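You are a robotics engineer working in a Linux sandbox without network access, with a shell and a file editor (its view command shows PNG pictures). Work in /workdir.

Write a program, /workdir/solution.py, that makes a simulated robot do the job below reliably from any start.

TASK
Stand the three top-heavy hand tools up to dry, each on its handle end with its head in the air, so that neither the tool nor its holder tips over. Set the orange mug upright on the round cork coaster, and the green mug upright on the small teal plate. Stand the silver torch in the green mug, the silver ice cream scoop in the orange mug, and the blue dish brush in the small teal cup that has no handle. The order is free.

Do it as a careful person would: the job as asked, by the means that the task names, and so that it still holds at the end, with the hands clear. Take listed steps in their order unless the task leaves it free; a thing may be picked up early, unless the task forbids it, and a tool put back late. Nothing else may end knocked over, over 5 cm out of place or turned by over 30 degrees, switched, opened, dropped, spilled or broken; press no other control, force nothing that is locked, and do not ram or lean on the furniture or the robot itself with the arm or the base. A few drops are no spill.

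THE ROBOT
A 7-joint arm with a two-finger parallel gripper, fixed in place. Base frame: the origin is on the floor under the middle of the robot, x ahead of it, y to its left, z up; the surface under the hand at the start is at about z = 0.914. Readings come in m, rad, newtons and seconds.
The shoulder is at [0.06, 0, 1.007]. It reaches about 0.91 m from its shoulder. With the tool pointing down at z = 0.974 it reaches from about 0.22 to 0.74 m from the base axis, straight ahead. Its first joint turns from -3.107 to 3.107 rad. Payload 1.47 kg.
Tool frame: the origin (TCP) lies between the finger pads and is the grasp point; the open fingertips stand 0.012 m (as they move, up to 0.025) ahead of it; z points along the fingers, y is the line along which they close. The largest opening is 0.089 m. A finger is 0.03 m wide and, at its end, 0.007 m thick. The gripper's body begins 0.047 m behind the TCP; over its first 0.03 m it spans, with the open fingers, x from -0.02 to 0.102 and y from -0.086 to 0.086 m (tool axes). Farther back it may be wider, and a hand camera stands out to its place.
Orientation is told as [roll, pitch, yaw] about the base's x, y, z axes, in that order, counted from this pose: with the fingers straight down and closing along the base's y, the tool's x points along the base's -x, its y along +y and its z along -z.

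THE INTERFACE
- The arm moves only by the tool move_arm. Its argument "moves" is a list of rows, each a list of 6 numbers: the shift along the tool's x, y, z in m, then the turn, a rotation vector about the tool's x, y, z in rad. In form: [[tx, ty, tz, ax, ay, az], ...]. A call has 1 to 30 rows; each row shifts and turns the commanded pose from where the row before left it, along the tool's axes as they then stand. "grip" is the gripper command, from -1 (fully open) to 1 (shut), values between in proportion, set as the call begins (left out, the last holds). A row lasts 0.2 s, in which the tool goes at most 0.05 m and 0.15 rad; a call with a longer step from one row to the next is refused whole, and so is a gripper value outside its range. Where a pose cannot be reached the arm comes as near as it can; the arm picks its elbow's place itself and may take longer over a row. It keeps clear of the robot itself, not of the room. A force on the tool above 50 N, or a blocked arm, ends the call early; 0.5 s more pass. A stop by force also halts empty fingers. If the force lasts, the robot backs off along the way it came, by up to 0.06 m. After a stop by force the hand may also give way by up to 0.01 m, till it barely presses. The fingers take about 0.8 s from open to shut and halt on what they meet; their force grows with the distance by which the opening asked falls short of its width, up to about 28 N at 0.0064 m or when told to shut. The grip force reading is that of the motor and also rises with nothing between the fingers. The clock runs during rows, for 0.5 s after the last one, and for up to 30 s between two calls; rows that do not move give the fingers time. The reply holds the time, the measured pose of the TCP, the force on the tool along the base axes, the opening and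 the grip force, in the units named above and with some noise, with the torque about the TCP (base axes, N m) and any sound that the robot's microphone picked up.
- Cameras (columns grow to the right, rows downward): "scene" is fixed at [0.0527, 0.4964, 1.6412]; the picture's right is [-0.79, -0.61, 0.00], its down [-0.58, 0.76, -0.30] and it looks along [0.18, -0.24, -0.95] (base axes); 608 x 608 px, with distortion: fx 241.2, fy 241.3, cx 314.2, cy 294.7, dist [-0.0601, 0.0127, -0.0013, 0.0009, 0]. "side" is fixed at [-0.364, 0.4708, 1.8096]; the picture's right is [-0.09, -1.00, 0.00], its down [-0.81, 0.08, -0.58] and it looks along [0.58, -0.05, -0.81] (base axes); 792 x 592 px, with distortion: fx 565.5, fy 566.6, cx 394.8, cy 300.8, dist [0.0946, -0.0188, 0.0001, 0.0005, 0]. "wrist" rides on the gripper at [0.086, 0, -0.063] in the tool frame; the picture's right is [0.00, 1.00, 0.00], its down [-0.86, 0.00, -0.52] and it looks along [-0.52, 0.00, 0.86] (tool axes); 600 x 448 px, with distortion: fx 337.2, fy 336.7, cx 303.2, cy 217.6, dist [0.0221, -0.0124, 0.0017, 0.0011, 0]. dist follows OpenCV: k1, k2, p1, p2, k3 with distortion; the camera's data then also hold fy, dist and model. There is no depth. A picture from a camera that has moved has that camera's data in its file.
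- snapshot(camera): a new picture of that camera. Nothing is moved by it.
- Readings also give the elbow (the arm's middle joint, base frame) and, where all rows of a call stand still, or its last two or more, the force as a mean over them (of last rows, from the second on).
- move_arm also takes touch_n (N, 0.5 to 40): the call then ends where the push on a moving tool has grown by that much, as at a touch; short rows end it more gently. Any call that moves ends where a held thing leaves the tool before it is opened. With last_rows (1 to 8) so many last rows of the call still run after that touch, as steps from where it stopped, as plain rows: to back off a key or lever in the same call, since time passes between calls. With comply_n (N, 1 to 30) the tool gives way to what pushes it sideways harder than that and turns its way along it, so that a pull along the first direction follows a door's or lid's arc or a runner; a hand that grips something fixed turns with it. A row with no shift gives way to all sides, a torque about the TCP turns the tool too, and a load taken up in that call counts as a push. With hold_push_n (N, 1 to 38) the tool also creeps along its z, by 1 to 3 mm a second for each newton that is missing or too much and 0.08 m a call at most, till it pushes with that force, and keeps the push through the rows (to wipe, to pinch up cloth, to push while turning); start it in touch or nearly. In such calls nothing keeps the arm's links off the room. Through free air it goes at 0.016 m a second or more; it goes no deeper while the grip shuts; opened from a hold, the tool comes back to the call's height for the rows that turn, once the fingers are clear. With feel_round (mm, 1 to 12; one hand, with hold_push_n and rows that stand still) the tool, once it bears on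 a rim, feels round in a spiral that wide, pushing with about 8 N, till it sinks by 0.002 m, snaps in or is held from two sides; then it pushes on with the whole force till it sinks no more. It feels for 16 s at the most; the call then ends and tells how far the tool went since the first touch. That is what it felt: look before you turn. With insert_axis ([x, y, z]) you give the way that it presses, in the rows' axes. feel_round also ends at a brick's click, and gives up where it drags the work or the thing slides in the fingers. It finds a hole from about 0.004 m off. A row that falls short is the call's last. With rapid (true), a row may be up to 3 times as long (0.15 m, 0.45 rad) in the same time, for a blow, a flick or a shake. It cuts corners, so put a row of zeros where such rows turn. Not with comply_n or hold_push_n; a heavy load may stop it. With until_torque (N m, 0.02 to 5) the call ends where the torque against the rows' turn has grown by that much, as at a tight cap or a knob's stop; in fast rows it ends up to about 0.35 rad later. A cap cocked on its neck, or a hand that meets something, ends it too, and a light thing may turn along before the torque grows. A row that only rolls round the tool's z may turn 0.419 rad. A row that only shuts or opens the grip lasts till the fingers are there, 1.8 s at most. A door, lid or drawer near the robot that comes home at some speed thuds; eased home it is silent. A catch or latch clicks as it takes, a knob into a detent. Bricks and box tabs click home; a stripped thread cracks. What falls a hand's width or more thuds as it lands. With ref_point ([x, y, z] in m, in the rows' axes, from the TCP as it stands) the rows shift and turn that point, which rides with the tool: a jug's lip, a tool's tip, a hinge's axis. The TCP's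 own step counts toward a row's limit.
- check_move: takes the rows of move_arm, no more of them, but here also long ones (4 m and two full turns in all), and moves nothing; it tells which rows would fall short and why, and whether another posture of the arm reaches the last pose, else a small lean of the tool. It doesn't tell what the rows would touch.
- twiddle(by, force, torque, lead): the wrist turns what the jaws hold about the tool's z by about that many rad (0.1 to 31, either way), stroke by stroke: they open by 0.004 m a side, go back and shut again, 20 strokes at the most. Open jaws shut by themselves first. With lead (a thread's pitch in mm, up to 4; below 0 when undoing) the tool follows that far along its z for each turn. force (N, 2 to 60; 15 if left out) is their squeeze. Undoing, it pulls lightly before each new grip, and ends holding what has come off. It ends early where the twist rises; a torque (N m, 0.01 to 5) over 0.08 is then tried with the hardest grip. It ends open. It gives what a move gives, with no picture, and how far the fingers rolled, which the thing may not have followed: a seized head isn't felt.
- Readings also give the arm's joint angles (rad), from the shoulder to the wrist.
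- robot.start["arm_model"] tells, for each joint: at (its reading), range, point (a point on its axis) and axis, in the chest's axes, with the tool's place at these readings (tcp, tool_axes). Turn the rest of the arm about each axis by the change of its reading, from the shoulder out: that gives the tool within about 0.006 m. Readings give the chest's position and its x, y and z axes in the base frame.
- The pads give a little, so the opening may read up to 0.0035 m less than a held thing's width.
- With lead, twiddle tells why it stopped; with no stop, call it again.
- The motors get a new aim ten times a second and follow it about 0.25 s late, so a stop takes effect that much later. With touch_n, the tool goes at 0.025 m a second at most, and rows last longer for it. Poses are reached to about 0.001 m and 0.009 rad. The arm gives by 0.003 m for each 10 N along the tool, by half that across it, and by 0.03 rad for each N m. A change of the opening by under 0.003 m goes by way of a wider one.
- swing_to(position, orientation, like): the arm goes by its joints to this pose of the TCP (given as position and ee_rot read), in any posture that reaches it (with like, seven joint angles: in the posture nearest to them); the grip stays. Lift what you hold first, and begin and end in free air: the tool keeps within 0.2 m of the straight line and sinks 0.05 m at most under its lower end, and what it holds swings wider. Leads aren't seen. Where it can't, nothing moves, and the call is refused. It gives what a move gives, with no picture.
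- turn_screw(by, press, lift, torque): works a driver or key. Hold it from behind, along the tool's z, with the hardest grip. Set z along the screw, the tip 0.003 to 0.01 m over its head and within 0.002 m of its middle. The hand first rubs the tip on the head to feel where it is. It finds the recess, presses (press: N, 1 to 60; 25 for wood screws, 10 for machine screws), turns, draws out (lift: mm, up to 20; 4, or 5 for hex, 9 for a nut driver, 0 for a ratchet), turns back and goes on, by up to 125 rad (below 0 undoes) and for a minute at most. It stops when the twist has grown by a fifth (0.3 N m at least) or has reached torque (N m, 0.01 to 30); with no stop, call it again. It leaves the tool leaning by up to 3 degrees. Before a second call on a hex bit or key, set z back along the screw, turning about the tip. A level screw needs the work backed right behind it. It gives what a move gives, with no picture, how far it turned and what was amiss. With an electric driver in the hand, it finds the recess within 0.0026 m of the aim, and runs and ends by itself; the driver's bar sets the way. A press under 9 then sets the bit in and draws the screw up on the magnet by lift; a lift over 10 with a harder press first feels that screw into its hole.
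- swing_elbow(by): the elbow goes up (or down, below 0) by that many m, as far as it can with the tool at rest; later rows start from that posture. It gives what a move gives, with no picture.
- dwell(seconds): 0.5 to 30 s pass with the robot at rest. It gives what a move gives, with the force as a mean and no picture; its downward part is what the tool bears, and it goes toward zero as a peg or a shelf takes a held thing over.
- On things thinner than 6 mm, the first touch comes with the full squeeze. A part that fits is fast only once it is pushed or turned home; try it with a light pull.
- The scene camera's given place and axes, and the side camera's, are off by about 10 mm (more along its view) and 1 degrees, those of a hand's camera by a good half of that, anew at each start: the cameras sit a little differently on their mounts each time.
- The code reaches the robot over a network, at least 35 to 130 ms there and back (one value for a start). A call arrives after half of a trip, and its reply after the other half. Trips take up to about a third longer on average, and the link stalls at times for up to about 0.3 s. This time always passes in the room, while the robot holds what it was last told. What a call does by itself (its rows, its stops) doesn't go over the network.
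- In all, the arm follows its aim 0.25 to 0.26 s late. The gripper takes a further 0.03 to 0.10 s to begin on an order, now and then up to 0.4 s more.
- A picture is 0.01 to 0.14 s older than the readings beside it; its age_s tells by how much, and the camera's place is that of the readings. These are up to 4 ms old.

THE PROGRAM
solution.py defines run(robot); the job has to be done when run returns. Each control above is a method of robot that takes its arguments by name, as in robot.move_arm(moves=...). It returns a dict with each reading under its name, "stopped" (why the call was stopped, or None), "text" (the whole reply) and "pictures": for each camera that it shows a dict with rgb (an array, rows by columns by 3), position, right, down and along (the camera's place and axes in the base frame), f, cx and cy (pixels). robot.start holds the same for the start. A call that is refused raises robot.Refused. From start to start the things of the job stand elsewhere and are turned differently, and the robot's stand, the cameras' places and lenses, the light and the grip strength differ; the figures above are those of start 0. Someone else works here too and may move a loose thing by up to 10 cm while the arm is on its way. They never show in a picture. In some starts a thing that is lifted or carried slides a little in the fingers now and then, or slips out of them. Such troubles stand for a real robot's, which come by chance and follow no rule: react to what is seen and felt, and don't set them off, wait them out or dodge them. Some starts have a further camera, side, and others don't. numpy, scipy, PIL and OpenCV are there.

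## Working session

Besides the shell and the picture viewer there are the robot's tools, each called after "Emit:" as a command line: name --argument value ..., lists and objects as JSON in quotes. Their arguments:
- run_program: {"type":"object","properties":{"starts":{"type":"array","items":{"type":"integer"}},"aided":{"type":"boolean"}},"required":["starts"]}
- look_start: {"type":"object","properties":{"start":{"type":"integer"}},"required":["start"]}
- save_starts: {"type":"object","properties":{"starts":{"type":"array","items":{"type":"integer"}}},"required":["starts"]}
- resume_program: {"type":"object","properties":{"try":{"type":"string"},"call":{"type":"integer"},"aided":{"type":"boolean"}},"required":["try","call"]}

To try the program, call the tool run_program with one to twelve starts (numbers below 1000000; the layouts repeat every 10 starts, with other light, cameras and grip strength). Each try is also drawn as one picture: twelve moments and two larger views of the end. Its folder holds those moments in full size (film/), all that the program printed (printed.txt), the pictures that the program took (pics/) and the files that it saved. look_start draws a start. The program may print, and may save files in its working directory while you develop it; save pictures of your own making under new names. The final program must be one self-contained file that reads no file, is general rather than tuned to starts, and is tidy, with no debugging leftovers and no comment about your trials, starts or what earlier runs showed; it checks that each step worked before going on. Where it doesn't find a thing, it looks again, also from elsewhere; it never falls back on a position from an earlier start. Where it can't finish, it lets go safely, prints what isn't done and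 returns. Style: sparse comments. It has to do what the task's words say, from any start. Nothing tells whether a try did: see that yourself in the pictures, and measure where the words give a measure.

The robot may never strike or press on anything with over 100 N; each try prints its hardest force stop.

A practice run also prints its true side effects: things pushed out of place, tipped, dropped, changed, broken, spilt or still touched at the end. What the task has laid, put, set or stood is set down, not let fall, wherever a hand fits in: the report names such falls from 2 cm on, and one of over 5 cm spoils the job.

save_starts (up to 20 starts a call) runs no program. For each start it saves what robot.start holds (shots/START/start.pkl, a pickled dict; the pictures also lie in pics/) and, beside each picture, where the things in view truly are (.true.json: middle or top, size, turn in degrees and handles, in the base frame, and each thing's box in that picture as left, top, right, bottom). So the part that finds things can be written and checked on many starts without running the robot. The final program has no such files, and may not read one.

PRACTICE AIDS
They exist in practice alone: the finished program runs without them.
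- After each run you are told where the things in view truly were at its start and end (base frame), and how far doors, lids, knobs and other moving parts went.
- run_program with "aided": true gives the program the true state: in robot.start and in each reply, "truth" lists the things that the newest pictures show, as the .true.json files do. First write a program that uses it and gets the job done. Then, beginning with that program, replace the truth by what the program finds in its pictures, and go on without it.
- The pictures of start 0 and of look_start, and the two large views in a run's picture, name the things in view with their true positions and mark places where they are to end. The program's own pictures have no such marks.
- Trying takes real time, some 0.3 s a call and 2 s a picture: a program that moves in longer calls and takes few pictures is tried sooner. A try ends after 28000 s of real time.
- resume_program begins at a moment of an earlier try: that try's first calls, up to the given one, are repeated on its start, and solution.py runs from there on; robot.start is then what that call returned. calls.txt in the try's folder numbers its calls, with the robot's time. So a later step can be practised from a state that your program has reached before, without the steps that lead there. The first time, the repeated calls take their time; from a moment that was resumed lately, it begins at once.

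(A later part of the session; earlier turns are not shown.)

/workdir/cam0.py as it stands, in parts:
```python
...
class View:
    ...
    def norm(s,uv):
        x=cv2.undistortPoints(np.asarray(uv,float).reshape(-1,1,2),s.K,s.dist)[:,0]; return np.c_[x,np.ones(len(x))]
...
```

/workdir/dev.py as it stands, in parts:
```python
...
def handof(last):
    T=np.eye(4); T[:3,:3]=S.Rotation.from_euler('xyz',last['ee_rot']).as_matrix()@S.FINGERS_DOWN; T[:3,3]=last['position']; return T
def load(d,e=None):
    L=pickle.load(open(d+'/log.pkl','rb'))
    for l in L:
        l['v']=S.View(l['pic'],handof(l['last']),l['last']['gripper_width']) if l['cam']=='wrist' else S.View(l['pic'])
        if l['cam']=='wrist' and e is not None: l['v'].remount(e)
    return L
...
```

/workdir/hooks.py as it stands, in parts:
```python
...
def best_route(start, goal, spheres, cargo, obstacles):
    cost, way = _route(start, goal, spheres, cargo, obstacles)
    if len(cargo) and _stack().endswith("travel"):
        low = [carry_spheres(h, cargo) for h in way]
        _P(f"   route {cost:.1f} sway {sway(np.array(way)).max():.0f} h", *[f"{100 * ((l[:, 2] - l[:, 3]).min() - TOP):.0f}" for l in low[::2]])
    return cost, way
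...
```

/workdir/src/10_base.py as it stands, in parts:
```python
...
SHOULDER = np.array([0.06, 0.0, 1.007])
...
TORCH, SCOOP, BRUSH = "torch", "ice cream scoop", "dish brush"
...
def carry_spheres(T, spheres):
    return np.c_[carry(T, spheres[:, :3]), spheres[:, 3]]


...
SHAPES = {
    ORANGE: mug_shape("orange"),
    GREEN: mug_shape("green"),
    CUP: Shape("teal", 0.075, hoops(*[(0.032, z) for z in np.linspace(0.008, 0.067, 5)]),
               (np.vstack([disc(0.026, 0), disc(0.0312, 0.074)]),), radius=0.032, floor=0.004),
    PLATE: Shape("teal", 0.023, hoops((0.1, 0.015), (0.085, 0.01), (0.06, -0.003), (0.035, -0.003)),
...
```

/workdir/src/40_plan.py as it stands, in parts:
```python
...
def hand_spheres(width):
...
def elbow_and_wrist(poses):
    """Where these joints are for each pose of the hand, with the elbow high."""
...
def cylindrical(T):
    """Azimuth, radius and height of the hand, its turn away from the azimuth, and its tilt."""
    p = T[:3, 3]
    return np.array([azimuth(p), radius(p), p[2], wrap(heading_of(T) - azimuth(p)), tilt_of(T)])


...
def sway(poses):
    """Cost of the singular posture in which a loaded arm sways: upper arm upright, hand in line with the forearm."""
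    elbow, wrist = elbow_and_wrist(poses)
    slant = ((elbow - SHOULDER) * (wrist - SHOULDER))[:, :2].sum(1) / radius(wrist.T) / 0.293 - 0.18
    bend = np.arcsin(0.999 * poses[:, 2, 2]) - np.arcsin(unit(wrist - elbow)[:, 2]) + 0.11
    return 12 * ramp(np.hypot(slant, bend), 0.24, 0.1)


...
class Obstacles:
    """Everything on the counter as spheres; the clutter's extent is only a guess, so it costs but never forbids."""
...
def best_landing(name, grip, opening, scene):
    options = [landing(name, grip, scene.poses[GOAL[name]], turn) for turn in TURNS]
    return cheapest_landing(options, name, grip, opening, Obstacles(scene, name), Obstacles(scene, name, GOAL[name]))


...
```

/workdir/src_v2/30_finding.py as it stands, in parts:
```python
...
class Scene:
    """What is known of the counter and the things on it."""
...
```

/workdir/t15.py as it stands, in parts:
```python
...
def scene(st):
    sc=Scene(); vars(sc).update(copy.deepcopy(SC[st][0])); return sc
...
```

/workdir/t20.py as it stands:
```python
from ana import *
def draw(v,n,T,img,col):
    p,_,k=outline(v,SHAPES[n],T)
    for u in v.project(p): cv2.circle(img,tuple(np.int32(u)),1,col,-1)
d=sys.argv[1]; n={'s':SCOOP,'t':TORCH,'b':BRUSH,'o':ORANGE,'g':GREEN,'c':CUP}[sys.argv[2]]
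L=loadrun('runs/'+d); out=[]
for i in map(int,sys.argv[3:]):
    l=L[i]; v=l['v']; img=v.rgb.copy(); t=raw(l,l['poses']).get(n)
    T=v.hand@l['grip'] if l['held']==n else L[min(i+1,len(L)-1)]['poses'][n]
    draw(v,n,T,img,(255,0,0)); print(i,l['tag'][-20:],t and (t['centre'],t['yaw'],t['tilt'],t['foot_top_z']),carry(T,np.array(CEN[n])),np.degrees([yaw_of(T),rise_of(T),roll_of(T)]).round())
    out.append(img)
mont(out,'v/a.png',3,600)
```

Emit:
run_program --starts '[61,62,65,66,68,69]' --aided true

```text
start 61: the program ran to its end; ended at 488 s after 242 calls; force stops 0; side effects: none; picture: runs/016_start61/film.png
truly, at the start (base frame, m): mug middle [0.317, 0.397, 0.962], turned 154.0 degrees; cork coaster middle [0.296, 0.581, 0.917], turned 144.0 degrees; mug middle [0.581, 0.467, 0.962], turned 60.0 degrees; side plate middle [0.092, 0.714, 0.926], turned -45.0 degrees; torch middle [0.12, 0.446, 0.936], turned -45.0 degrees; mug top [0.572, 0.451, 0.92], turned 60.0 degrees; dish brush middle [0.47, 0.423, 0.928], turned 139.0 degrees; brush cup top [0.675, 0.295, 0.918], turned -154.0 degrees; ice cream scoop middle [0.097, 0.532, 0.927], turned -45.0 degrees
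truly, at the end (base frame, m): mug middle [0.283, 0.59, 0.968], turned 159.0 degrees; cork coaster middle [0.296, 0.581, 0.917], turned 144.0 degrees; mug middle [0.087, 0.729, 0.967], turned 108.0 degrees; side plate middle [0.092, 0.714, 0.926], turned -45.0 degrees; torch middle [0.215, 0.58, 0.99], turned 43.0 degrees; mug top [0.093, 0.712, 0.925], turned 108.0 degrees; dish brush middle [0.695, 0.305, 0.996], turned 25.0 degrees; brush cup top [0.675, 0.295, 0.918], turned -154.0 degrees; ice cream scoop middle [0.323, 0.589, 1.008], turned 15.0 degrees; mug top [0.3, 0.583, 0.927], turned 159.0 degrees; brush cup middle [0.675, 0.295, 0.952], turned -154.0 degrees; hand soap pump middle [0.852, 0.419, 1.092], slid to -0.0 (shut 0.0, open 0.013); hand soap bottle middle [0.853, 0.422, 0.992], turned -20.0 degrees
truly, parts that move: hand soap pump slides from 0 (shut) to 13 (open) mm: -0 at the start, -0 to -0 on the way, -0 at the end; milk frother on button slides from 0 (shut) to 2 (open) mm: -0 at the start, -0 to -0 on the way, -0 at the end; pod drawer slides from 0 (shut) to 220 (open) mm: 0 at the start, 0 to 0 on the way, 0 at the end; frother whisk turns from 0 (shut) to 360 (open) degrees: -0 at the start, -0 to -0 on the way, -0 at the end; clean or dirty sign turns from 0 (shut) to 180 (open) degrees: 0 at the start, 0 to 0 on the way, 0 at the end; faucet spout turns from -35 (shut) to 75 (open) degrees: 0 at the start, 0 to 0 on the way, 0 at the end
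Trouble: injected drop
While making the hand free: the green mug slipped out
Trouble: the orange mug slipped out
Trouble: the dish brush slipped out
Trouble: the torch slipped out
Trouble: the torch is not to be seen
Trouble: the torch is not to be seen
Not done: the torch is not at its place, the green mug.

start 62: the program ran to its end; ended at 510 s after 246 calls; force stops 0; side effects: none; picture: runs/016_start62/film.png
truly, at the start (base frame, m): mug middle [0.545, 0.073, 0.962], turned -52.0 degrees; cork coaster middle [0.525, 0.224, 0.917], turned -94.0 degrees; mug middle [0.716, 0.093, 0.962], turned 0.0 degrees; side plate middle [0.458, 0.566, 0.926], turned 149.0 degrees; torch middle [0.363, 0.2, 0.936], turned -90.0 degrees; mug top [0.697, 0.093, 0.92], turned 0.0 degrees; dish brush middle [0.387, -0.132, 0.928], turned 77.0 degrees; brush cup top [0.658, -0.264, 0.918], turned 63.0 degrees; ice cream scoop middle [0.451, 0.331, 0.927], turned -175.0 degrees; mug top [0.533, 0.088, 0.92], turned -52.0 degrees
truly, at the end (base frame, m): mug middle [0.54, 0.217, 0.968], turned -29.0 degrees; cork coaster middle [0.525, 0.224, 0.917], turned -94.0 degrees; mug middle [0.468, 0.578, 0.967], turned 50.0 degrees; side plate middle [0.458, 0.566, 0.926], turned 149.0 degrees; torch middle [0.465, 0.576, 1.009], turned 57.0 degrees; mug top [0.456, 0.563, 0.925], turned 50.0 degrees; dish brush middle [0.678, -0.273, 0.997], turned -23.0 degrees; brush cup top [0.658, -0.264, 0.918], turned 63.0 degrees; ice cream scoop middle [0.546, 0.235, 1.007], turned 24.0 degrees; mug top [0.523, 0.226, 0.927], turned -29.0 degrees; brush cup middle [0.658, -0.264, 0.952], turned 63.0 degrees; hand soap pump middle [0.861, -0.337, 1.092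], slid to -0.0 (shut 0.0, open 0.013); hand soap bottle middle [0.865, -0.335, 0.992], turned -65.0 degrees
truly, parts that move: hand soap pump slides from 0 (shut) to 13 (open) mm: -0 at the start, -0 to -0 on the way, -0 at the end; pod drawer slides from 0 (shut) to 220 (open) mm: 0 at the start, 0 to 0 on the way, 0 at the end; coffee maker brew button slides from 0 (shut) to 2 (open) mm: -0 at the start, -0 to -0 on the way, -0 at the end; coffee maker power button slides from 0 (shut) to 2 (open) mm: -0 at the start, -0 to -0 on the way, -0 at the end; faucet spout turns from -35 (shut) to 75 (open) degrees: 0 at the start, 0 to 0 on the way, 0 at the end; frother whisk turns from 0 (shut) to 360 (open) degrees: -0 at the start, -0 to -0 on the way, -0 at the end; milk frother on button slides from 0 (shut) to 2 (open) mm: -0 at the start, -0 to -0 on the way, -0 at the end; cup size dial turns from 0 (shut) to 120 (open) degrees: 0 at the start, 0 to 0 on the way, 0 at the end
Trouble: injected drop
Trouble: the fingers missed the orange mug
Trouble: the dish brush slipped out
Trouble: the ice cream scoop slipped out
Trouble: the torch slipped out

start 65: the program ran to its end; ended at 438 s after 232 calls; force stops 0; side effects: none; picture: runs/016_start65/film.png
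truly, at the start (base frame, m): mug middle [0.356, 0.446, 0.962], turned 112.0 degrees; cork coaster middle [0.399, 0.668, 0.917], turned -39.0 degrees; mug middle [0.521, 0.39, 0.962], turned -46.0 degrees; side plate middle [0.127, 0.706, 0.926], turned -45.0 degrees; torch middle [0.155, 0.438, 0.936], turned -45.0 degrees; dish brush middle [0.439, 0.235, 0.928], turned 44.0 degrees; brush cup top [0.577, 0.229, 0.918], turned -26.0 degrees; ice cream scoop middle [0.132, 0.524, 0.927], turned -45.0 degrees
truly, at the end (base frame, m): mug middle [0.384, 0.676, 0.968], turned 144.0 degrees; cork coaster middle [0.399, 0.667, 0.917], turned -39.0 degrees; mug middle [0.145, 0.701, 0.967], turned -8.0 degrees; side plate middle [0.127, 0.706, 0.926], turned -45.0 degrees; torch middle [0.125, 0.72, 1.009], turned 82.0 degrees; mug top [0.127, 0.704, 0.925], turned -8.0 degrees; dish brush middle [0.597, 0.237, 0.997], turned 21.0 degrees; brush cup top [0.577, 0.229, 0.918], turned -26.0 degrees; ice cream scoop middle [0.409, 0.687, 1.007], turned 66.0 degrees; mug top [0.399, 0.665, 0.927], turned 144.0 degrees; brush cup middle [0.577, 0.229, 0.952], turned -26.0 degrees
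truly, parts that move: hand soap pump slides from 0 (shut) to 13 (open) mm: -0 at the start, -0 to -0 on the way, -0 at the end; milk frother on button slides from 0 (shut) to 2 (open) mm: -0 at the start, -0 to -0 on the way, -0 at the end; pod drawer slides from 0 (shut) to 220 (open) mm: 0 at the start, 0 to 0 on the way, 0 at the end; dishwasher door turns from 0 (shut) to 88 (open) degrees: 0 at the start, 0 to 0 on the way, 0 at the end; cup size dial turns from 0 (shut) to 120 (open) degrees: 0 at the start, 0 to 0 on the way, 0 at the end
Trouble: injected drop
Trouble: injected drop
Trouble: the torch slipped out
Trouble: the ice cream scoop slipped out

start 66: the program ran to its end; ended at 374 s after 181 calls; force stops 0; side effects: none; picture: runs/016_start66/film.png
truly, at the start (base frame, m): mug middle [0.391, 0.371, 0.962], turned 100.0 degrees; cork coaster middle [0.347, 0.575, 0.917], turned -134.0 degrees; mug middle [0.608, 0.474, 0.962], turned 158.0 degrees; side plate middle [0.107, 0.699, 0.926], turned -45.0 degrees; torch middle [0.127, 0.367, 0.936], turned 124.0 degrees; mug top [0.625, 0.467, 0.92], turned 158.0 degrees; dish brush middle [0.472, 0.195, 0.928], turned -71.0 degrees; brush cup top [0.506, 0.545, 0.918], turned -46.0 degrees; ice cream scoop middle [0.112, 0.517, 0.927], turned -45.0 degrees; mug top [0.394, 0.353, 0.92], turned 100.0 degrees
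truly, at the end (base frame, m): mug middle [0.344, 0.595, 0.968], turned 112.0 degrees; cork coaster middle [0.347, 0.575, 0.917], turned -134.0 degrees; mug middle [0.09, 0.692, 0.967], turned -155.0 degrees; side plate middle [0.107, 0.699, 0.926], turned -45.0 degrees; torch middle [0.11, 0.712, 1.007], turned 88.0 degrees; mug top [0.107, 0.7, 0.925], turned -155.0 degrees; dish brush middle [0.517, 0.565, 0.997], turned 56.0 degrees; brush cup top [0.506, 0.545, 0.918], turned -46.0 degrees; ice cream scoop middle [0.363, 0.599, 1.007], turned 63.0 degrees; mug top [0.351, 0.578, 0.927], turned 112.0 degrees; brush cup middle [0.506, 0.545, 0.952], turned -46.0 degrees; stacking cup middle [0.5, 0.749, 1.202], turned -97.0 degrees; stacking cup middle [0.501, 0.748, 1.14], turned -94.0 degrees; stacking cup middle [0.5, 0.748, 1.079], turned -97.0 degrees; stacking cup middle [0.499, 0.749, 1.018], turned -101.0 degrees; cup rack middle [0.502, 0.764, 1.078], turned -95.0 degrees
truly, parts that move: hand soap pump slides from 0 (shut) to 13 (open) mm: -0 at the start, -0 to -0 on the way, -0 at the end; clean or dirty sign turns from 0 (shut) to 180 (open) degrees: 0 at the start, 0 to 0 on the way, 0 at the end; frother whisk turns from 0 (shut) to 360 (open) degrees: -0 at the start, -0 to -0 on the way, -0 at the end; pod drawer slides from 0 (shut) to 220 (open) mm: 0 at the start, 0 to 0 on the way, 0 at the end; milk frother on button slides from 0 (shut) to 2 (open) mm: -0 at the start, -0 to -0 on the way, -0 at the end; cup size dial turns from 0 (shut) to 120 (open) degrees: 0 at the start, 0 to 0 on the way, 0 at the end; coffee maker brew button slides from 0 (shut) to 2 (open) mm: -0 at the start, -0 to -0 on the way, -0 at the end
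Trouble: the dish brush slipped out
Trouble: the ice cream scoop slipped out

start 68: the program ran to its end; ended at 530 s after 264 calls; force stops 0; side effects: brush cup was pushed out of place; picture: runs/016_start68/film.png
truly, at the start (base frame, m): mug middle [0.466, 0.395, 0.962], turned -57.0 degrees; cork coaster middle [0.409, 0.547, 0.917], turned 167.0 degrees; mug middle [0.662, 0.496, 0.962], turned -56.0 degrees; side plate middle [-0.006, 0.655, 0.926], turned 130.0 degrees; torch middle [0.153, 0.376, 0.936], turned -21.0 degrees; mug top [0.652, 0.512, 0.92], turned -56.0 degrees; dish brush middle [0.482, 0.117, 0.928], turned -4.0 degrees; brush cup top [0.356, 0.34, 0.918], turned 98.0 degrees; ice cream scoop middle [0.141, 0.568, 0.927], turned 34.0 degrees; mug top [0.456, 0.411, 0.92], turned -57.0 degrees; brush cup middle [0.356, 0.34, 0.952], turned 98.0 degrees
truly, at the end (base frame, m): mug middle [0.421, 0.534, 0.968], turned -46.0 degrees; cork coaster middle [0.409, 0.546, 0.917], turned 167.0 degrees; mug middle [0.013, 0.653, 0.967], turned -1.0 degrees; side plate middle [-0.006, 0.655, 0.926], turned 130.0 degrees; torch middle [-0.008, 0.669, 1.009], turned 89.0 degrees; mug top [-0.006, 0.654, 0.925], turned -1.0 degrees; dish brush middle [0.353, 0.427, 0.996], turned 53.0 degrees; brush cup top [0.343, 0.406, 0.918], turned 56.0 degrees; ice cream scoop middle [0.432, 0.543, 1.007], turned -12.0 degrees; mug top [0.408, 0.548, 0.927], turned -46.0 degrees; brush cup middle [0.343, 0.406, 0.952], turned 56.0 degrees; stacking cup middle [0.536, 0.713, 1.202], turned -97.0 degrees; stacking cup middle [0.536, 0.713, 1.14], turned -94.0 degrees
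truly, parts that move: coffee maker brew button slides from 0 (shut) to 2 (open) mm: -0 at the start, -0 to -0 on the way, -0 at the end; milk frother on button slides from 0 (shut) to 2 (open) mm: -0 at the start, -0 to -0 on the way, -0 at the end; pod drawer slides from 0 (shut) to 220 (open) mm: 0 at the start, 0 to 0 on the way, 0 at the end; coffee maker power button slides from 0 (shut) to 2 (open) mm: -0 at the start, -0 to -0 on the way, -0 at the end; cup size dial turns from 0 (shut) to 120 (open) degrees: 0 at the start, 0 to 0 on the way, 0 at the end; coffee maker lid turns from 0 (shut) to 62 (open) degrees: -0 at the start, -0 to -0 on the way, -0 at the end; frother whisk turns from 0 (shut) to 360 (open) degrees: -0 at the start, -0 to -0 on the way, -0 at the end
Trouble: the torch slipped out
While making the hand free: stopped in row 3: the held thing left the tool; the commanded pose is now the measured one
Trouble: the ice cream scoop slipped out
Trouble: the arm fell short of its pose
While making the hand free: the arm fell short of its pose
Trouble: stopped in row 4: the held thing left the tool; the commanded pose is now the measured one
Trouble: the arm fell short of its pose
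While making the hand free: the arm fell short of its pose
While making the hand free: the arm fell short of its pose
Trouble: the ice cream scoop needs another hold

start 69: the program ran to its end; ended at 425 s after 214 calls; force stops 0; side effects: none; picture: runs/016_start69/film.png
truly, at the start (base frame, m): mug middle [0.557, 0.101, 0.962], turned 74.0 degrees; cork coaster middle [0.684, 0.048, 0.917], turned 106.0 degrees; mug middle [0.85, -0.046, 0.962], turned -6.0 degrees; side plate middle [0.474, 0.548, 0.926], turned -82.0 degrees; torch middle [0.4, 0.236, 0.936], turned -90.0 degrees; mug top [0.831, -0.044, 0.92], turned -6.0 degrees; dish brush middle [0.411, -0.078, 0.928], turned -169.0 degrees; brush cup top [0.586, -0.264, 0.918], turned -134.0 degrees; ice cream scoop middle [0.445, 0.312, 0.927], turned -90.0 degrees; mug top [0.552, 0.083, 0.92], turned 74.0 degrees; brush cup middle [0.586, -0.264, 0.952], turned -134.0 degrees
truly, at the end (base frame, m): mug middle [0.693, 0.065, 0.968], turned 68.0 degrees; cork coaster middle [0.684, 0.048, 0.917], turned 106.0 degrees; mug middle [0.485, 0.562, 0.967], turned 50.0 degrees; side plate middle [0.474, 0.548, 0.926], turned -82.0 degrees; torch middle [0.482, 0.561, 1.009], turned 57.0 degrees; mug top [0.473, 0.547, 0.925], turned 50.0 degrees; dish brush middle [0.606, -0.274, 0.996], turned -25.0 degrees; brush cup top [0.586, -0.264, 0.918], turned -134.0 degrees; ice cream scoop middle [0.71, 0.05, 1.007], turned 6.0 degrees; mug top [0.686, 0.047, 0.927], turned 68.0 degrees; brush cup middle [0.586, -0.264, 0.952], turned -134.0 degrees; hand soap pump middle [0.898, -0.301, 1.092], slid to -0.0 (shut 0.0, open 0.013)
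truly, parts that move: coffee maker brew button slides from 0 (shut) to 2 (open) mm: -0 at the start, -0 to -0 on the way, -0 at the end; cup size dial turns from 0 (shut) to 120 (open) degrees: 0 at the start, 0 to 0 on the way, 0 at the end; milk frother on button slides from 0 (shut) to 2 (open) mm: -0 at the start, -0 to -0 on the way, -0 at the end; hand soap pump slides from 0 (shut) to 13 (open) mm: -0 at the start, -0 to -0 on the way, -0 at the end; frother whisk turns from 0 (shut) to 360 (open) degrees: -0 at the start, -0 to -0 on the way, -0 at the end; clean or dirty sign turns from 0 (shut) to 180 (open) degrees: 0 at the start, 0 to 0 on the way, 0 at the end; pod drawer slides from 0 (shut) to 220 (open) mm: 0 at the start, 0 to 0 on the way, 0 at the end; coffee maker power button slides from 0 (shut) to 2 (open) mm: -0 at the start, -0 to -0 on the way, -0 at the end
Trouble: injected drop
Trouble: the torch slipped out
Trouble: the ice cream scoop slipped out
```

```bash
cd /workdir; python ana.py 016_start61 016_start68 | grep -v "row 1$" | uniq | cut -c1-170; grep -n "pic \|TROUB" runs/016_start61/log.txt | grep -A4 "torch slipped"; grep -h "route" runs/016*/log.txt | awk '$4>5' | head -20
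```

```text
== runs/016_start61
  76 transfer>deliver>seek MOVED torch [ 0.033  0.036 -0.007] yaw -15.0 tilt 48 since 75
   DROP green mug 8 [0.5621, 0.5477, 1.0365] 0.7
   TROUBLE injected drop transfer>deliver>seek>travel
   TROUBLE the green mug slipped out recover>park>travel>check_hold
   DROP orange mug 2 [0.3617, 0.3801, 1.0377] 0.71
   TROUBLE the orange mug slipped out transfer>deliver>seek>travel>check_hold
   DROP dish brush 20 [0.4711, 0.3818, 1.0] 0.36
   TROUBLE the dish brush slipped out transfer>deliver>seek>travel>check_hold
   DROP torch 10 [0.1896, 0.551, 1.1619] 1.34
   TROUBLE the torch slipped out transfer>deliver>seek>travel>check_hold
   NOT SEEN torch 0.00
   TROUBLE the torch is not to be seen find
   NOT SEEN torch 0.12
   TROUBLE the torch is not to be seen find
   touch ['0', '1', ' -0', 'c 13'] min elbow 1.1399 pics 85 clock 488.1 ['END cpu 110'] min in_hand 0.53
   end orang 5/0, green 3/0, dish  22/57, ice c 23/54, torch 179/49 BAD
== runs/016_start68
  47 recover MOVED dish b [-0.005 -0.035 -0.001] yaw -97.0 tilt 57 since 46
  47 recover MOVED teal c [-0.005 -0.001  0.   ] yaw -4.0 tilt 0 since 46
  51 transfer>pick>approach MOVED dish b [0.003 0.004 0.001] yaw 6.0 tilt 58 since 50
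  52 recover MOVED dish b [0.    0.005 0.   ] yaw 2.0 tilt 59 since 51
  55 transfer>pick>approach MOVED dish b [0.006 0.    0.   ] yaw -6.0 tilt 56 since 54
  55 transfer>pick>approach MOVED ice cr [0.004 0.001 0.   ] yaw 0.0 tilt 14 since 54
  55 transfer>pick>approach MOVED teal c [0.006 0.003 0.001] yaw -8.0 tilt 4 since 54
  56 recover MOVED dish b [-0.008  0.071 -0.001] yaw 32.0 tilt 58 since 55
  56 recover MOVED ice cr [0.004 0.    0.   ] yaw -4.0 tilt 13 since 55
  56 recover MOVED teal c [-0.012  0.061 -0.001] yaw -28.0 tilt 0 since 55
  60 pick held ice cr err(hand) [ 0.  0. -0.] tilt 15 2 w 0.0191
  61 transfer>deliver>seek MOVED dish b [-0.012  0.028  0.   ] yaw 71.0 tilt 86 since 60
  70 pick held ice cr err(hand) [-2.  0. -0.] tilt 12 2 w 0.0278
   DROP torch 7 [0.2328, 0.4111, 0.9795] 0.07
   TROUBLE the torch slipped out transfer>deliver>seek>travel>check_hold
   TROUBLE stopped in row 3: the held thing left the tool; the commanded pose is now the measured one recover
   DROP ice cream scoop 23 [0.3281, 0.4004, 1.1679] 1.23
   TROUBLE the ice cream scoop slipped out transfer>deliver>seek>travel>check_hold
   NOT SEEN ice cream scoop 0.00
   TROUBLE the arm fell short of its pose transfer>pick
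   TROUBLE the arm fell short of its pose recover
   NOT SEEN ice cream scoop 0.30
   TROUBLE stopped in row 4: the held thing left the tool; the commanded pose is now the measured one transfer>pick
   .3, -1.9] !! out of reach, approached as far as the arm can: row 14 (row 14: the arm is stretched; short by 0.008 m and 0.035 rad)
   TROUBLE the arm fell short of its pose transfer>deliver>travel
   -1.3, -1.9] !! out of reach, approached as far as the arm can: row 2 (row 2: the arm is stretched; short by 0.018 m and 0.052 rad)
   TROUBLE the arm fell short of its pose recover>park>travel
   -1.3, -1.9] !! out of reach, approached as far as the arm can: row 1 (row 1: the arm is stretched; short by 0.016 m and 0.052 rad)
   TROUBLE the arm fell short of its pose recover>park>travel
   NOT SEEN ice cream scoop 0.50
   NOT SEEN ice cream scoop 0.37
   TROUBLE the ice cream scoop needs another hold transfer>deliver>landing
   touch ['0', '0', ' 0', '-0', 'c 0', 'c 0', 'c -3'] min elbow 1.1381 pics 88 clock 529.5 ['END cpu 112'] min in_hand 0.55
   end orang 2/0, green 2/0, dish  23/86, ice c 24/54, torch 16/68
173:TROUBLE the torch slipped out transfer>deliver>seek>travel>check_hold
174:122 pic 41 recover
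176:124 pic 42 find>seek
179:126 pic 43 find>seek
182:128 pic 44 find>seek
   route 7.4 sway 12 h 4 4 4 5 6 8 10 13
   route 23.7 sway 12 h 22 17 13 13 13 13
```

```bash
cd /workdir; sed -n 160,178p runs/016_start61/log.txt | cut -c1-200; grep -n "pic \|TROUB\|spot\|route\|DROP\|NOT" runs/016_start68/log.txt | sed -n 95,150p | cut -c1-140;  python t20.py 016_start61 t 40 41 42; cp v/a.png v/b.png; python t20.py 016_start68 s 47 50 51 52 55 56; python -c "
import cv2,numpy as np
cv2.imwrite('v/a.png',np.vstack([cv2.imread('v/b.png'),cv2.imread('v/a.png')]))"
```

```text
113 257.7 cpu0.5 move_ transfer>pick 4 {} [0.1591, 0.4045, 1.0003] w 0.0655 F [0.2, -0.7, -0.6] el 1.2981 J [0.3, -0.3, 0.9, 2.1, 0.2, 1.2, 1.9]
114 260.7 cpu0.0 move_ transfer>pick 3 {'touch_n': 4} [0.1605, 0.4059, 0.9431] w 0.0655 F [0.3, 0.3, -0.9] el 1.2998 J [0.3, -0.2, 1.0, 2.2, 0.1, 1.1, 2.0]
115 262.4 cpu0.0 move_ transfer>pick 1 {'grip': 1.0} [0.1606, 0.4059, 0.9432] w 0.0434 F [0.9, 0.0, 0.5] el 1.2988 J [0.3, -0.2, 1.0, 2.2, 0.1, 1.1, 2.0]
116 pic 39 transfer>pick
   in_hand 0.55 still 0.55 foot moved 6.3 mm 3.4 deg
117 264.5 cpu0.7 move_ transfer>pick 4 {} [0.1613, 0.4067, 0.9788] w 0.0434 F [-0.3, 0.3, -2.5] el 1.2967 J [0.3, -0.3, 1.0, 2.2, 0.2, 1.2, 2.0]
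118 pic 40 transfer>pick
   in_hand 0.66 still 0.66 foot moved 0.3 mm 0.3 deg
119 266.1 cpu0.4 swing transfer>deliver>seek>travel 0 {} [0.1618, 0.4067, 0.9784] w 0.0434 F [-0.1, 0.4, -2.0] el 1.3032 J [0.6, -0.2, 0.7, 2.2, 0.1, 1.2, 2.1] !! out of reach, approached as far as th
   route 9.5 sway 0 h 4 4 5 5 3 2 2 2 3 5 6 9 12
120 272.9 cpu0.2 move_ transfer>deliver>seek>travel 30 {} [0.2243, 0.4926, 1.0309] w 0.0434 F [0.5, 0.5, -1.5] el 1.3014 J [0.9, -0.3, 0.4, 2.4, 0.1, 0.4, 0.0]
DROP torch 10 [0.1896, 0.551, 1.1619] 1.34
121 280.0 cpu0.0 move_ transfer>deliver>seek>travel 13 {} [0.1895, 0.5511, 1.1619] w 0.0 F [-1.1, 0.9, -0.3] el 1.3045 J [1.7, -0.2, -0.3, 2.5, 0.2, -0.5, -0.2] STOP injected drop
TROUBLE the torch slipped out transfer>deliver>seek>travel>check_hold
122 pic 41 recover
123 283.0 cpu0.1 move_ find>seek>travel 11 {} [0.1084, 0.4694, 1.2147] w 0.0 F [0.2, 0.3, -0.7] el 1.2905 J [1.0, -0.5, 0.4, 2.0, 0.3, 1.0, -0.2]
124 pic 42 find>seek
   NOT SEEN torch 0.00
125 286.1 cpu0.9 move_ find>seek>travel 8 {} [0.2258, 0.4437, 1.2125] w 0.0 F [0.4, 0.3, 0.7] el 1.2929 J [0.8, -0.4, 0.3, 2.0, 0.2, 1.0, -0.1]
198:TROUBLE the ice cream scoop slipped out transfer>deliver>seek>travel>check_hold
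199:139 pic 47 recover
201:141 pic 48 find>seek
202:   spot teal cup 0.88 [0.349 0.338 0.914] [0. 0. 0.]
203:   NOT SEEN ice cream scoop 0.00
205:143 pic 49 find>seek
206:   spot ice cream scoop 0.94 [0.391 0.329 0.929] [-82.   2.   0.]
208:145 pic 50 transfer>find>seek
209:   spot ice cream scoop 0.65 [0.392 0.327 0.929] [-80.   2.   0.]
212:148 pic 51 transfer>pick>approach
213:   spot ice cream scoop 0.91 [0.393 0.329 0.929] [-82.   2.   0.]
215:TROUBLE the arm fell short of its pose transfer>pick
217:TROUBLE the arm fell short of its pose recover
219:152 pic 52 recover
221:154 pic 53 transfer>find>seek
222:   NOT SEEN ice cream scoop 0.30
224:156 pic 54 transfer>find>seek
225:   spot ice cream scoop 0.90 [0.392 0.329 0.929] [-82.   2.   0.]
227:158 pic 55 transfer>pick>approach
228:   spot ice cream scoop 0.58 [0.398 0.33  0.929] [-82.   2.   0.]
231:TROUBLE stopped in row 4: the held thing left the tool; the commanded pose is now the measured one transfer>pick
233:162 pic 56 recover
236:165 pic 57 transfer>find>seek
237:   spot teal cup 0.88 [0.342 0.405 0.914] [0. 0. 0.]
238:   spot ice cream scoop 0.96 [0.4   0.329 0.929] [-84.   2.   0.]
240:167 pic 58 transfer>pick>approach
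241:   spot ice cream scoop 0.85 [0.403 0.331 0.929] [-85.   2.   0.]
245:171 pic 59 transfer>pick
248:173 pic 60 transfer>pick
250:   route 26.7 sway 0 h 18 13 7 4 4 4 3 2 2 2 2 2 7 9 12 13
253:176 pic 61 transfer>deliver>seek
255:   spot orange mug 0.89 [0.409 0.547 0.921] [-45.  -0.   0.]
256:   route 15.9 sway 4 h 12 12 12 12 12 12 13
258:TROUBLE the arm fell short of its pose transfer>deliver>travel
259:   route 6.1 sway 0 h 13 8 4 2 2 3 4 4 4
262:TROUBLE the arm fell short of its pose recover>park>travel
263:   route 6.0 sway 0 h 13 8 4 2 2 3 4 4 4
266:TROUBLE the arm fell short of its pose recover>park>travel
268:NOTE touch ice c 0
271:185 pic 62 recover>let_go
272:186 pic 63 recover
276:190 pic 64 find>seek
277:   spot ice cream scoop 0.59 [0.473 0.497 0.929] [91.  2.  0.]
279:192 pic 65 transfer>find>seek
280:   spot dish brush 0.77 [0.36  0.424 1.004] [ 48.  60. -83.]
282:194 pic 66 transfer>find>seek
283:   NOT SEEN ice cream scoop 0.50
285:196 pic 67 transfer>find>seek
286:   NOT SEEN ice cream scoop 0.37
288:198 pic 68 transfer>find>seek
289:   spot ice cream scoop 1.00 [0.477 0.494 0.929] [92.  2.  0.]
292:201 pic 69 transfer>pick>approach
293:   spot ice cream scoop 0.60 [0.477 0.499 0.929] [92.  2.  0.]
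298:206 pic 70 transfer>pick
299:TROUBLE the ice cream scoop needs another hold transfer>deliver>landing
300:   route 6.8 sway 0 h 11 6 4 4 4 4 4
40 transfer>pick ([0.121, 0.446, 0.972], -45.0, 0, [0.949, 0.994]) [0.119 0.448 0.972] [-44.   0.  -0.]
41 recover ([0.183, 0.542, 0.997], 61.0, 87, [0.912, 1.082]) [0.186 0.536 0.936] [77.  0.  0.]
42 find>seek ([0.183, 0.542, 0.997], 61.0, 87, [0.912, 1.082]) [0.186 0.536 0.936] [77.  0.  0.]
47 recover ([0.394, 0.325, 0.927], -82.0, 0, [0.914, 0.94]) [0.341 0.403 0.926] [ 8.  2. -0.]
50 transfer>find>seek ([0.394, 0.325, 0.927], -82.0, 0, [0.914, 0.94]) [0.392 0.322 0.926] [-80.   2.   0.]
51 ansfer>pick>approach ([0.394, 0.325, 0.927], -82.0, 0, [0.914, 0.94]) [0.394 0.324 0.926] [-82.   2.   0.]
52 recover ([0.394, 0.325, 0.927], -82.0, 0, [0.914, 0.94]) [0.394 0.324 0.926] [-82.   2.   0.]
55 ansfer>pick>approach ([0.398, 0.326, 0.927], -82.0, 14, [0.908, 0.945]) [0.398 0.325 0.926] [-82.   2.   0.]
56 recover ([0.402, 0.326, 0.927], -86.0, 13, [0.908, 0.945]) [0.398 0.325 0.926] [-82.   2.   0.]
```

View /workdir/v/a.png

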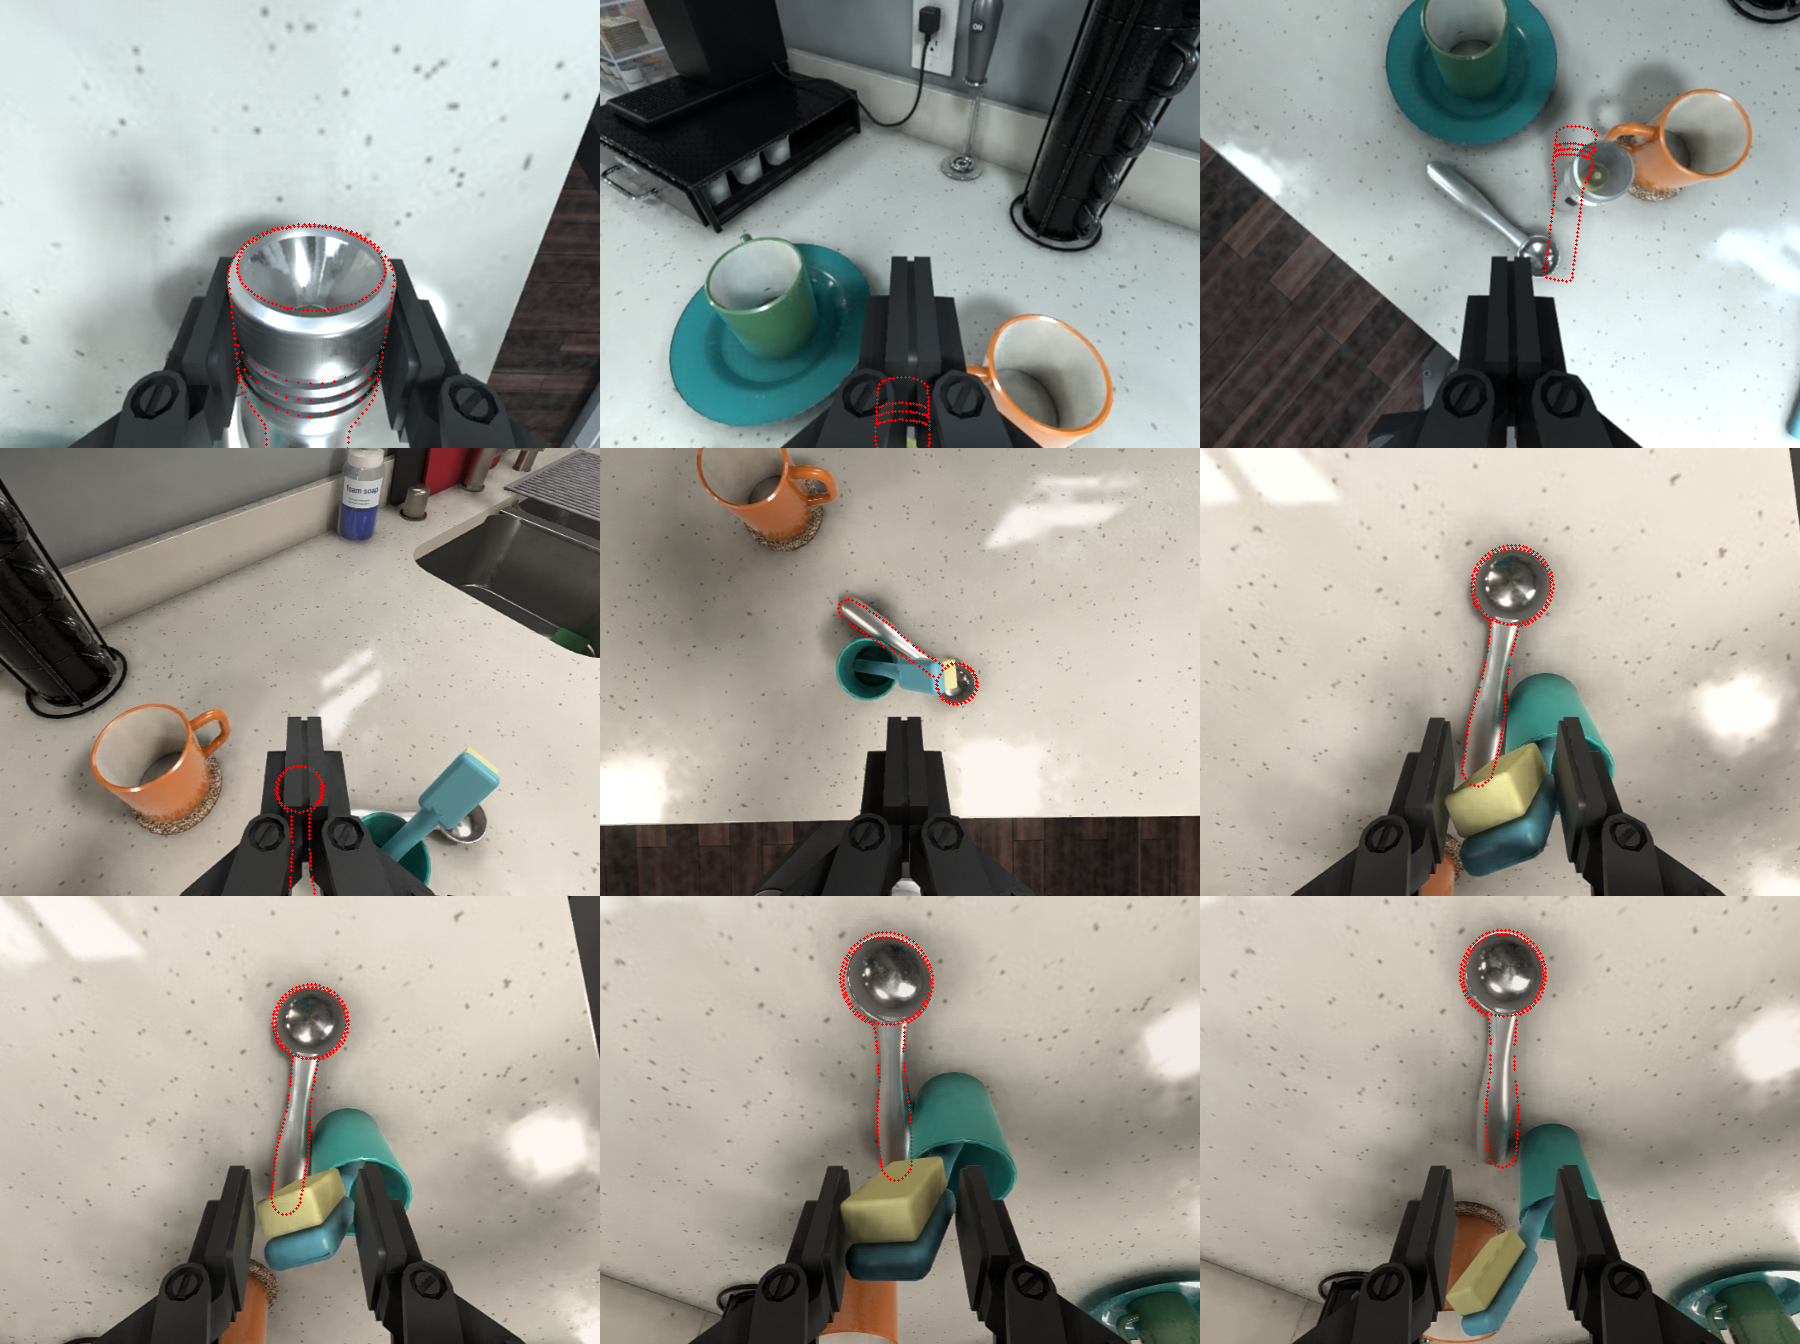

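```bash
cd /workdir; sed -n '211,218p;238,268p' runs/016_start68/log.txt | cut -c1-250 | sed 's/transfer>//; s/cpu[0-9.]* //'
```

```text
147 313.7 move_ pick>approach>hover>travel 24 {} [0.3977, 0.2952, 1.0544] w 0.0402 F [-1.2, -0.2, -0.6] el 1.304 J [0.8, -0.1, -0.1, 1.9, -0.1, 1.4, 2.0]
148 pic 51 pick>approach
   spot ice cream scoop 0.91 [0.393 0.329 0.929] [-82.   2.   0.]
149 315.6 move_ pick 4 {} [0.404, 0.2958, 1.0267] w 0.0403 F [4.5, -8.9, 39.8] el 1.3046 J [0.8, -0.1, -0.1, 2.0, -0.1, 1.3, 2.1]
TROUBLE the arm fell short of its pose pick
150 317.0 move_ recover 4 {} [0.3976, 0.2978, 1.0467] w 0.04 F [0.2, -0.4, 0.6] el 1.3037 J [0.8, -0.1, -0.1, 1.9, -0.1, 1.4, 2.1]
TROUBLE the arm fell short of its pose recover
151 318.2 move_ recover 3 {} [0.3981, 0.2982, 1.0743] w 0.04 F [1.2, 0.2, -0.3] el 1.3037 J [0.8, -0.1, -0.1, 1.8, -0.1, 1.4, 2.1]
   spot ice cream scoop 0.96 [0.4   0.329 0.929] [-84.   2.   0.]
166 353.6 move_ pick>approach>hover>travel 27 {} [0.4032, 0.2973, 1.0544] w 0.0391 F [-1.0, -1.2, 0.8] el 1.2995 J [0.8, -0.1, -0.0, 1.8, -0.1, 1.4, 2.2]
167 pic 58 pick>approach
   spot ice cream scoop 0.85 [0.403 0.331 0.929] [-85.   2.   0.]
168 355.3 move_ pick 4 {} [0.4054, 0.2994, 0.9991] w 0.0391 F [0.5, 0.1, -0.7] el 1.3039 J [0.8, -0.0, -0.0, 2.0, -0.1, 1.2, 2.2]
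169 358.3 move_ pick 3 {'touch_n': 4} [0.406, 0.3003, 0.9447] w 0.0391 F [-1.3, 0.1, 0.1] el 1.2976 J [0.8, 0.0, -0.0, 2.1, -0.1, 1.1, 2.2]
170 359.5 move_ pick 1 {'grip': 1.0} [0.406, 0.3003, 0.9448] w 0.0191 F [1.0, 0.2, 0.5] el 1.2976 J [0.8, 0.0, -0.0, 2.1, -0.1, 1.1, 2.2]
171 pic 59 pick
   in_hand 0.61 still 0.61 foot moved 2.4 mm 12.2 deg
172 361.9 move_ pick 4 {} [0.4057, 0.2993, 0.9803] w 0.0191 F [0.0, -0.6, -1.4] el 1.3007 J [0.7, -0.0, -0.0, 2.0, -0.1, 1.2, 2.2]
173 pic 60 pick
   in_hand 0.77 still 0.77 foot moved 0.3 mm 0.2 deg
   route 26.7 sway 0 h 18 13 7 4 4 4 3 2 2 2 2 2 7 9 12 13
174 369.5 move_ deliver>seek>travel 30 {} [0.263, 0.2829, 0.9803] w 0.0191 F [-0.1, 0.1, -0.7] el 1.287 J [1.1, -0.5, -0.1, 2.5, -0.2, 1.0, 1.0]
175 375.5 move_ deliver>seek>travel 27 {} [0.246, 0.4526, 1.1637] w 0.019 F [0.1, 0.5, -0.9] el 1.2894 J [0.8, -0.5, 0.2, 2.7, -0.5, -0.5, 0.5]
176 pic 61 deliver>seek
   in_hand 0.75 still 0.53 foot moved 21.2 mm 9.4 deg
   spot orange mug 0.89 [0.409 0.547 0.921] [-45.  -0.   0.]
   route 15.9 sway 4 h 12 12 12 12 12 12 13
177 380.8 move_ deliver>travel 18 {} [0.3918, 0.571, 1.1634] w 0.019 F [0.2, -1.0, -2.1] el 1.1412 J [1.3, 0.9, 0.2, 0.5, 1.8, -1.3, -1.9] !! out of reach, approached as far as the arm can: row 14 (row 14: the arm is stretched; short 
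TROUBLE the arm fell short of its pose deliver>travel
   route 6.1 sway 0 h 13 8 4 2 2 3 4 4 4
178 382.0 move_ recover>park>travel 30 {} [0.3912, 0.5697, 1.1668] w 0.019 F [-0.2, 0.4, -1.7] el 1.1431 J [1.3, 0.9, 0.2, 0.5, 1.8, -1.3, -1.9] !! out of reach, approached as far as the arm can: row 2 (row 2: the arm is stretched; short by 0.
179 383.0 move_ recover>park>travel 2 {} [0.3911, 0.5698, 1.1666] w 0.019 F [-0.2, 0.4, -0.6] el 1.1381 J [1.4, 0.9, 0.2, 0.5, 1.8, -1.3, -1.9]
TROUBLE the arm fell short of its pose recover>park>travel
   route 6.0 sway 0 h 13 8 4 2 2 3 4 4 4
180 383.9 move_ recover>park>travel 30 {} [0.3906, 0.5705, 1.1667] w 0.019 F [0.5, -0.4, -1.9] el 1.1381 J [1.4, 0.9, 0.3, 0.5, 1.8, -1.3, -1.9] !! out of reach, approached as far as the arm can: row 1 (row 1: the arm is stretched; short by 0.
181 384.7 move_ recover>park>travel 1 {} [0.3906, 0.5705, 1.1665] w 0.019 F [0.4, -0.4, -0.8] el 1.1381 J [1.3, 0.9, 0.3, 0.5, 1.8, -1.3, -1.9]
TROUBLE the arm fell short of its pose recover>park>travel
182 386.8 move_ recover 8 {'touch_n': 3} [0.391, 0.5701, 1.1402] w 0.019 F [-0.1, -0.2, 0.6] el 1.179 J [1.4, 0.8, 0.0, 0.9, 1.9, -1.2, -1.6] STOP stopped in row 1: the force on the tool changed by as much as was asked; the commanded pos
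NOTE touch ice c 0
```

```bash
cd /workdir; cat kin.py | head -40; python - <<'E'
from ana import *
d='runs/016_start68'
sc=Scene(); vars(sc).update(pickle.load(open(d+'/scene.pkl','rb'))); L=pickle.load(open(d+'/log.pkl','rb'))
sc.poses=L[62]['poses']; sc.poses[SCOOP]=L[61]['poses'][SCOOP]; g=L[61]['seen_grip']
end=best_landing(SCOOP,g,0.04,sc); H=end.over@np.linalg.inv(g); print(end.cost,cylindrical(H))
cargo=carry_spheres(g,SHAPES[SCOOP].spheres)
c,w=best_route(handof(L[61]['last']),H,np.vstack([hand_spheres(0.019),cargo]),cargo,Obstacles(sc,SCOOP))
e,wr=elbow_and_wrist(np.array(w))
for T,x,s in zip(w,wr,sway(np.array(w))): print(cylindrical(T),round(np.linalg.norm(x-SHOULDER),3),round(s,1))
print({n:T[:3,3] for n,T in sc.poses.items()})
E
```

```text
import pickle,numpy as np,glob,re
from scipy.spatial.transform import Rotation as R
M=pickle.load(open('shots/0/start.pkl','rb'))['arm_model']
J=[dict(axis=a,point=p,at=q) for a,p,q in zip(M['axis'],M['point'],M['at'])]
def fk(q):
    T=np.eye(4); ax=[];pt=[]
    for j,a in zip(J,q):
        w,p=np.array(j['axis'],float),np.array(j['point'],float)
        ax.append(T[:3,:3]@w); pt.append(T[:3,:3]@p+T[:3,3])
        A=np.eye(4); A[:3,:3]=R.from_rotvec(w*(a-j['at'])).as_matrix(); A[:3,3]=p-A[:3,:3]@p; T=T@A
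    tcp=T[:3,:3]@M['tcp']+T[:3,3]; ax=np.array(ax); pt=np.array(pt)
    return tcp+[0,0,1.007],T[:3,:3]@np.array(M['tool_axes']).T,np.vstack([np.cross(ax,tcp-pt).T,ax.T]),pt,ax
def smin(q,L=1.0):
    Jm=fk(q)[2].copy(); Jm[3:]*=L; return np.linalg.svd(Jm)[1][-1]
if __name__=='__main__':
    np.set_printoptions(precision=3,suppress=True,linewidth=200)
    f=fk(np.zeros(7)); print(f[0],f[1],f[3],f[4],sep='\n')
    rows=[]
    for d in sorted(glob.glob('runs/0[01][05679]_*')):
        for l in pickle.load(open(d+'/log.pkl','rb')):
            s=l['last']; rows.append((d[5:],l['n'],np.hypot(*s['contact_force'][:2]),smin(s['joint angles']),np.array(s['joint angles']),l['held']))
    rows.sort(key=lambda r:r[3])
    for r in rows[:45]: print(r[0],r[1],f'F {r[2]:.1f} s {r[3]:.4f}',r[4].round(2),(r[5] or '')[:5])
    print('high force'); 
    for r in rows[45:]:
        if r[2]>2.6: print(r[0],r[1],f'F {r[2]:.1f} s {r[3]:.4f}',r[4].round(2),(r[5] or '')[:5])
    print(np.percentile([r[3] for r in rows],[5,10,25,50]),len(rows))
4.281778576924802 [ 0.98   0.662  1.166 -0.877  1.196]
[ 1.181  0.489  1.164 -0.002  1.354] 0.269 0.0
[ 1.191  0.514  1.164 -0.075  1.341] 0.293 0.0
[ 1.193  0.535  1.164 -0.148  1.328] 0.316 0.0
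[ 1.203  0.56   1.164 -0.221  1.315] 0.343 0.0
[ 1.213  0.585  1.164 -0.294  1.301] 0.373 0.0
[ 1.205  0.603  1.164 -0.367  1.288] 0.397 0.0
[ 1.189  0.617  1.164 -0.44   1.275] 0.419 2.8
[ 1.172  0.632  1.164 -0.513  1.262] 0.442 4.1
[ 1.155  0.646  1.164 -0.586  1.249] 0.465 3.1
[ 1.129  0.657  1.164 -0.659  1.236] 0.486 0.5
[ 1.086  0.661  1.164 -0.732  1.223] 0.501 0.0
[ 1.033  0.662  1.164 -0.804  1.21 ] 0.513 0.0
[ 0.98   0.662  1.166 -0.877  1.196] 0.527 0.0
[ 0.98   0.662  1.166 -0.877  1.196] 0.527 0.0
{'orange mug': array([0.409, 0.547, 0.921]), 'green mug': array([-0.007,  0.654,  0.919]), 'teal cup': array([0.342, 0.405, 0.914]), 'cork coaster': array([0.409, 0.545, 0.914]), 'teal plate': array([-0.005,  0.653,  0.914]), 'torch': array([-0.006,  0.628,  0.936]), 'ice cream scoop': array([0.395, 0.421, 0.926]), 'dish brush': array([0.342, 0.326, 0.917])}
```

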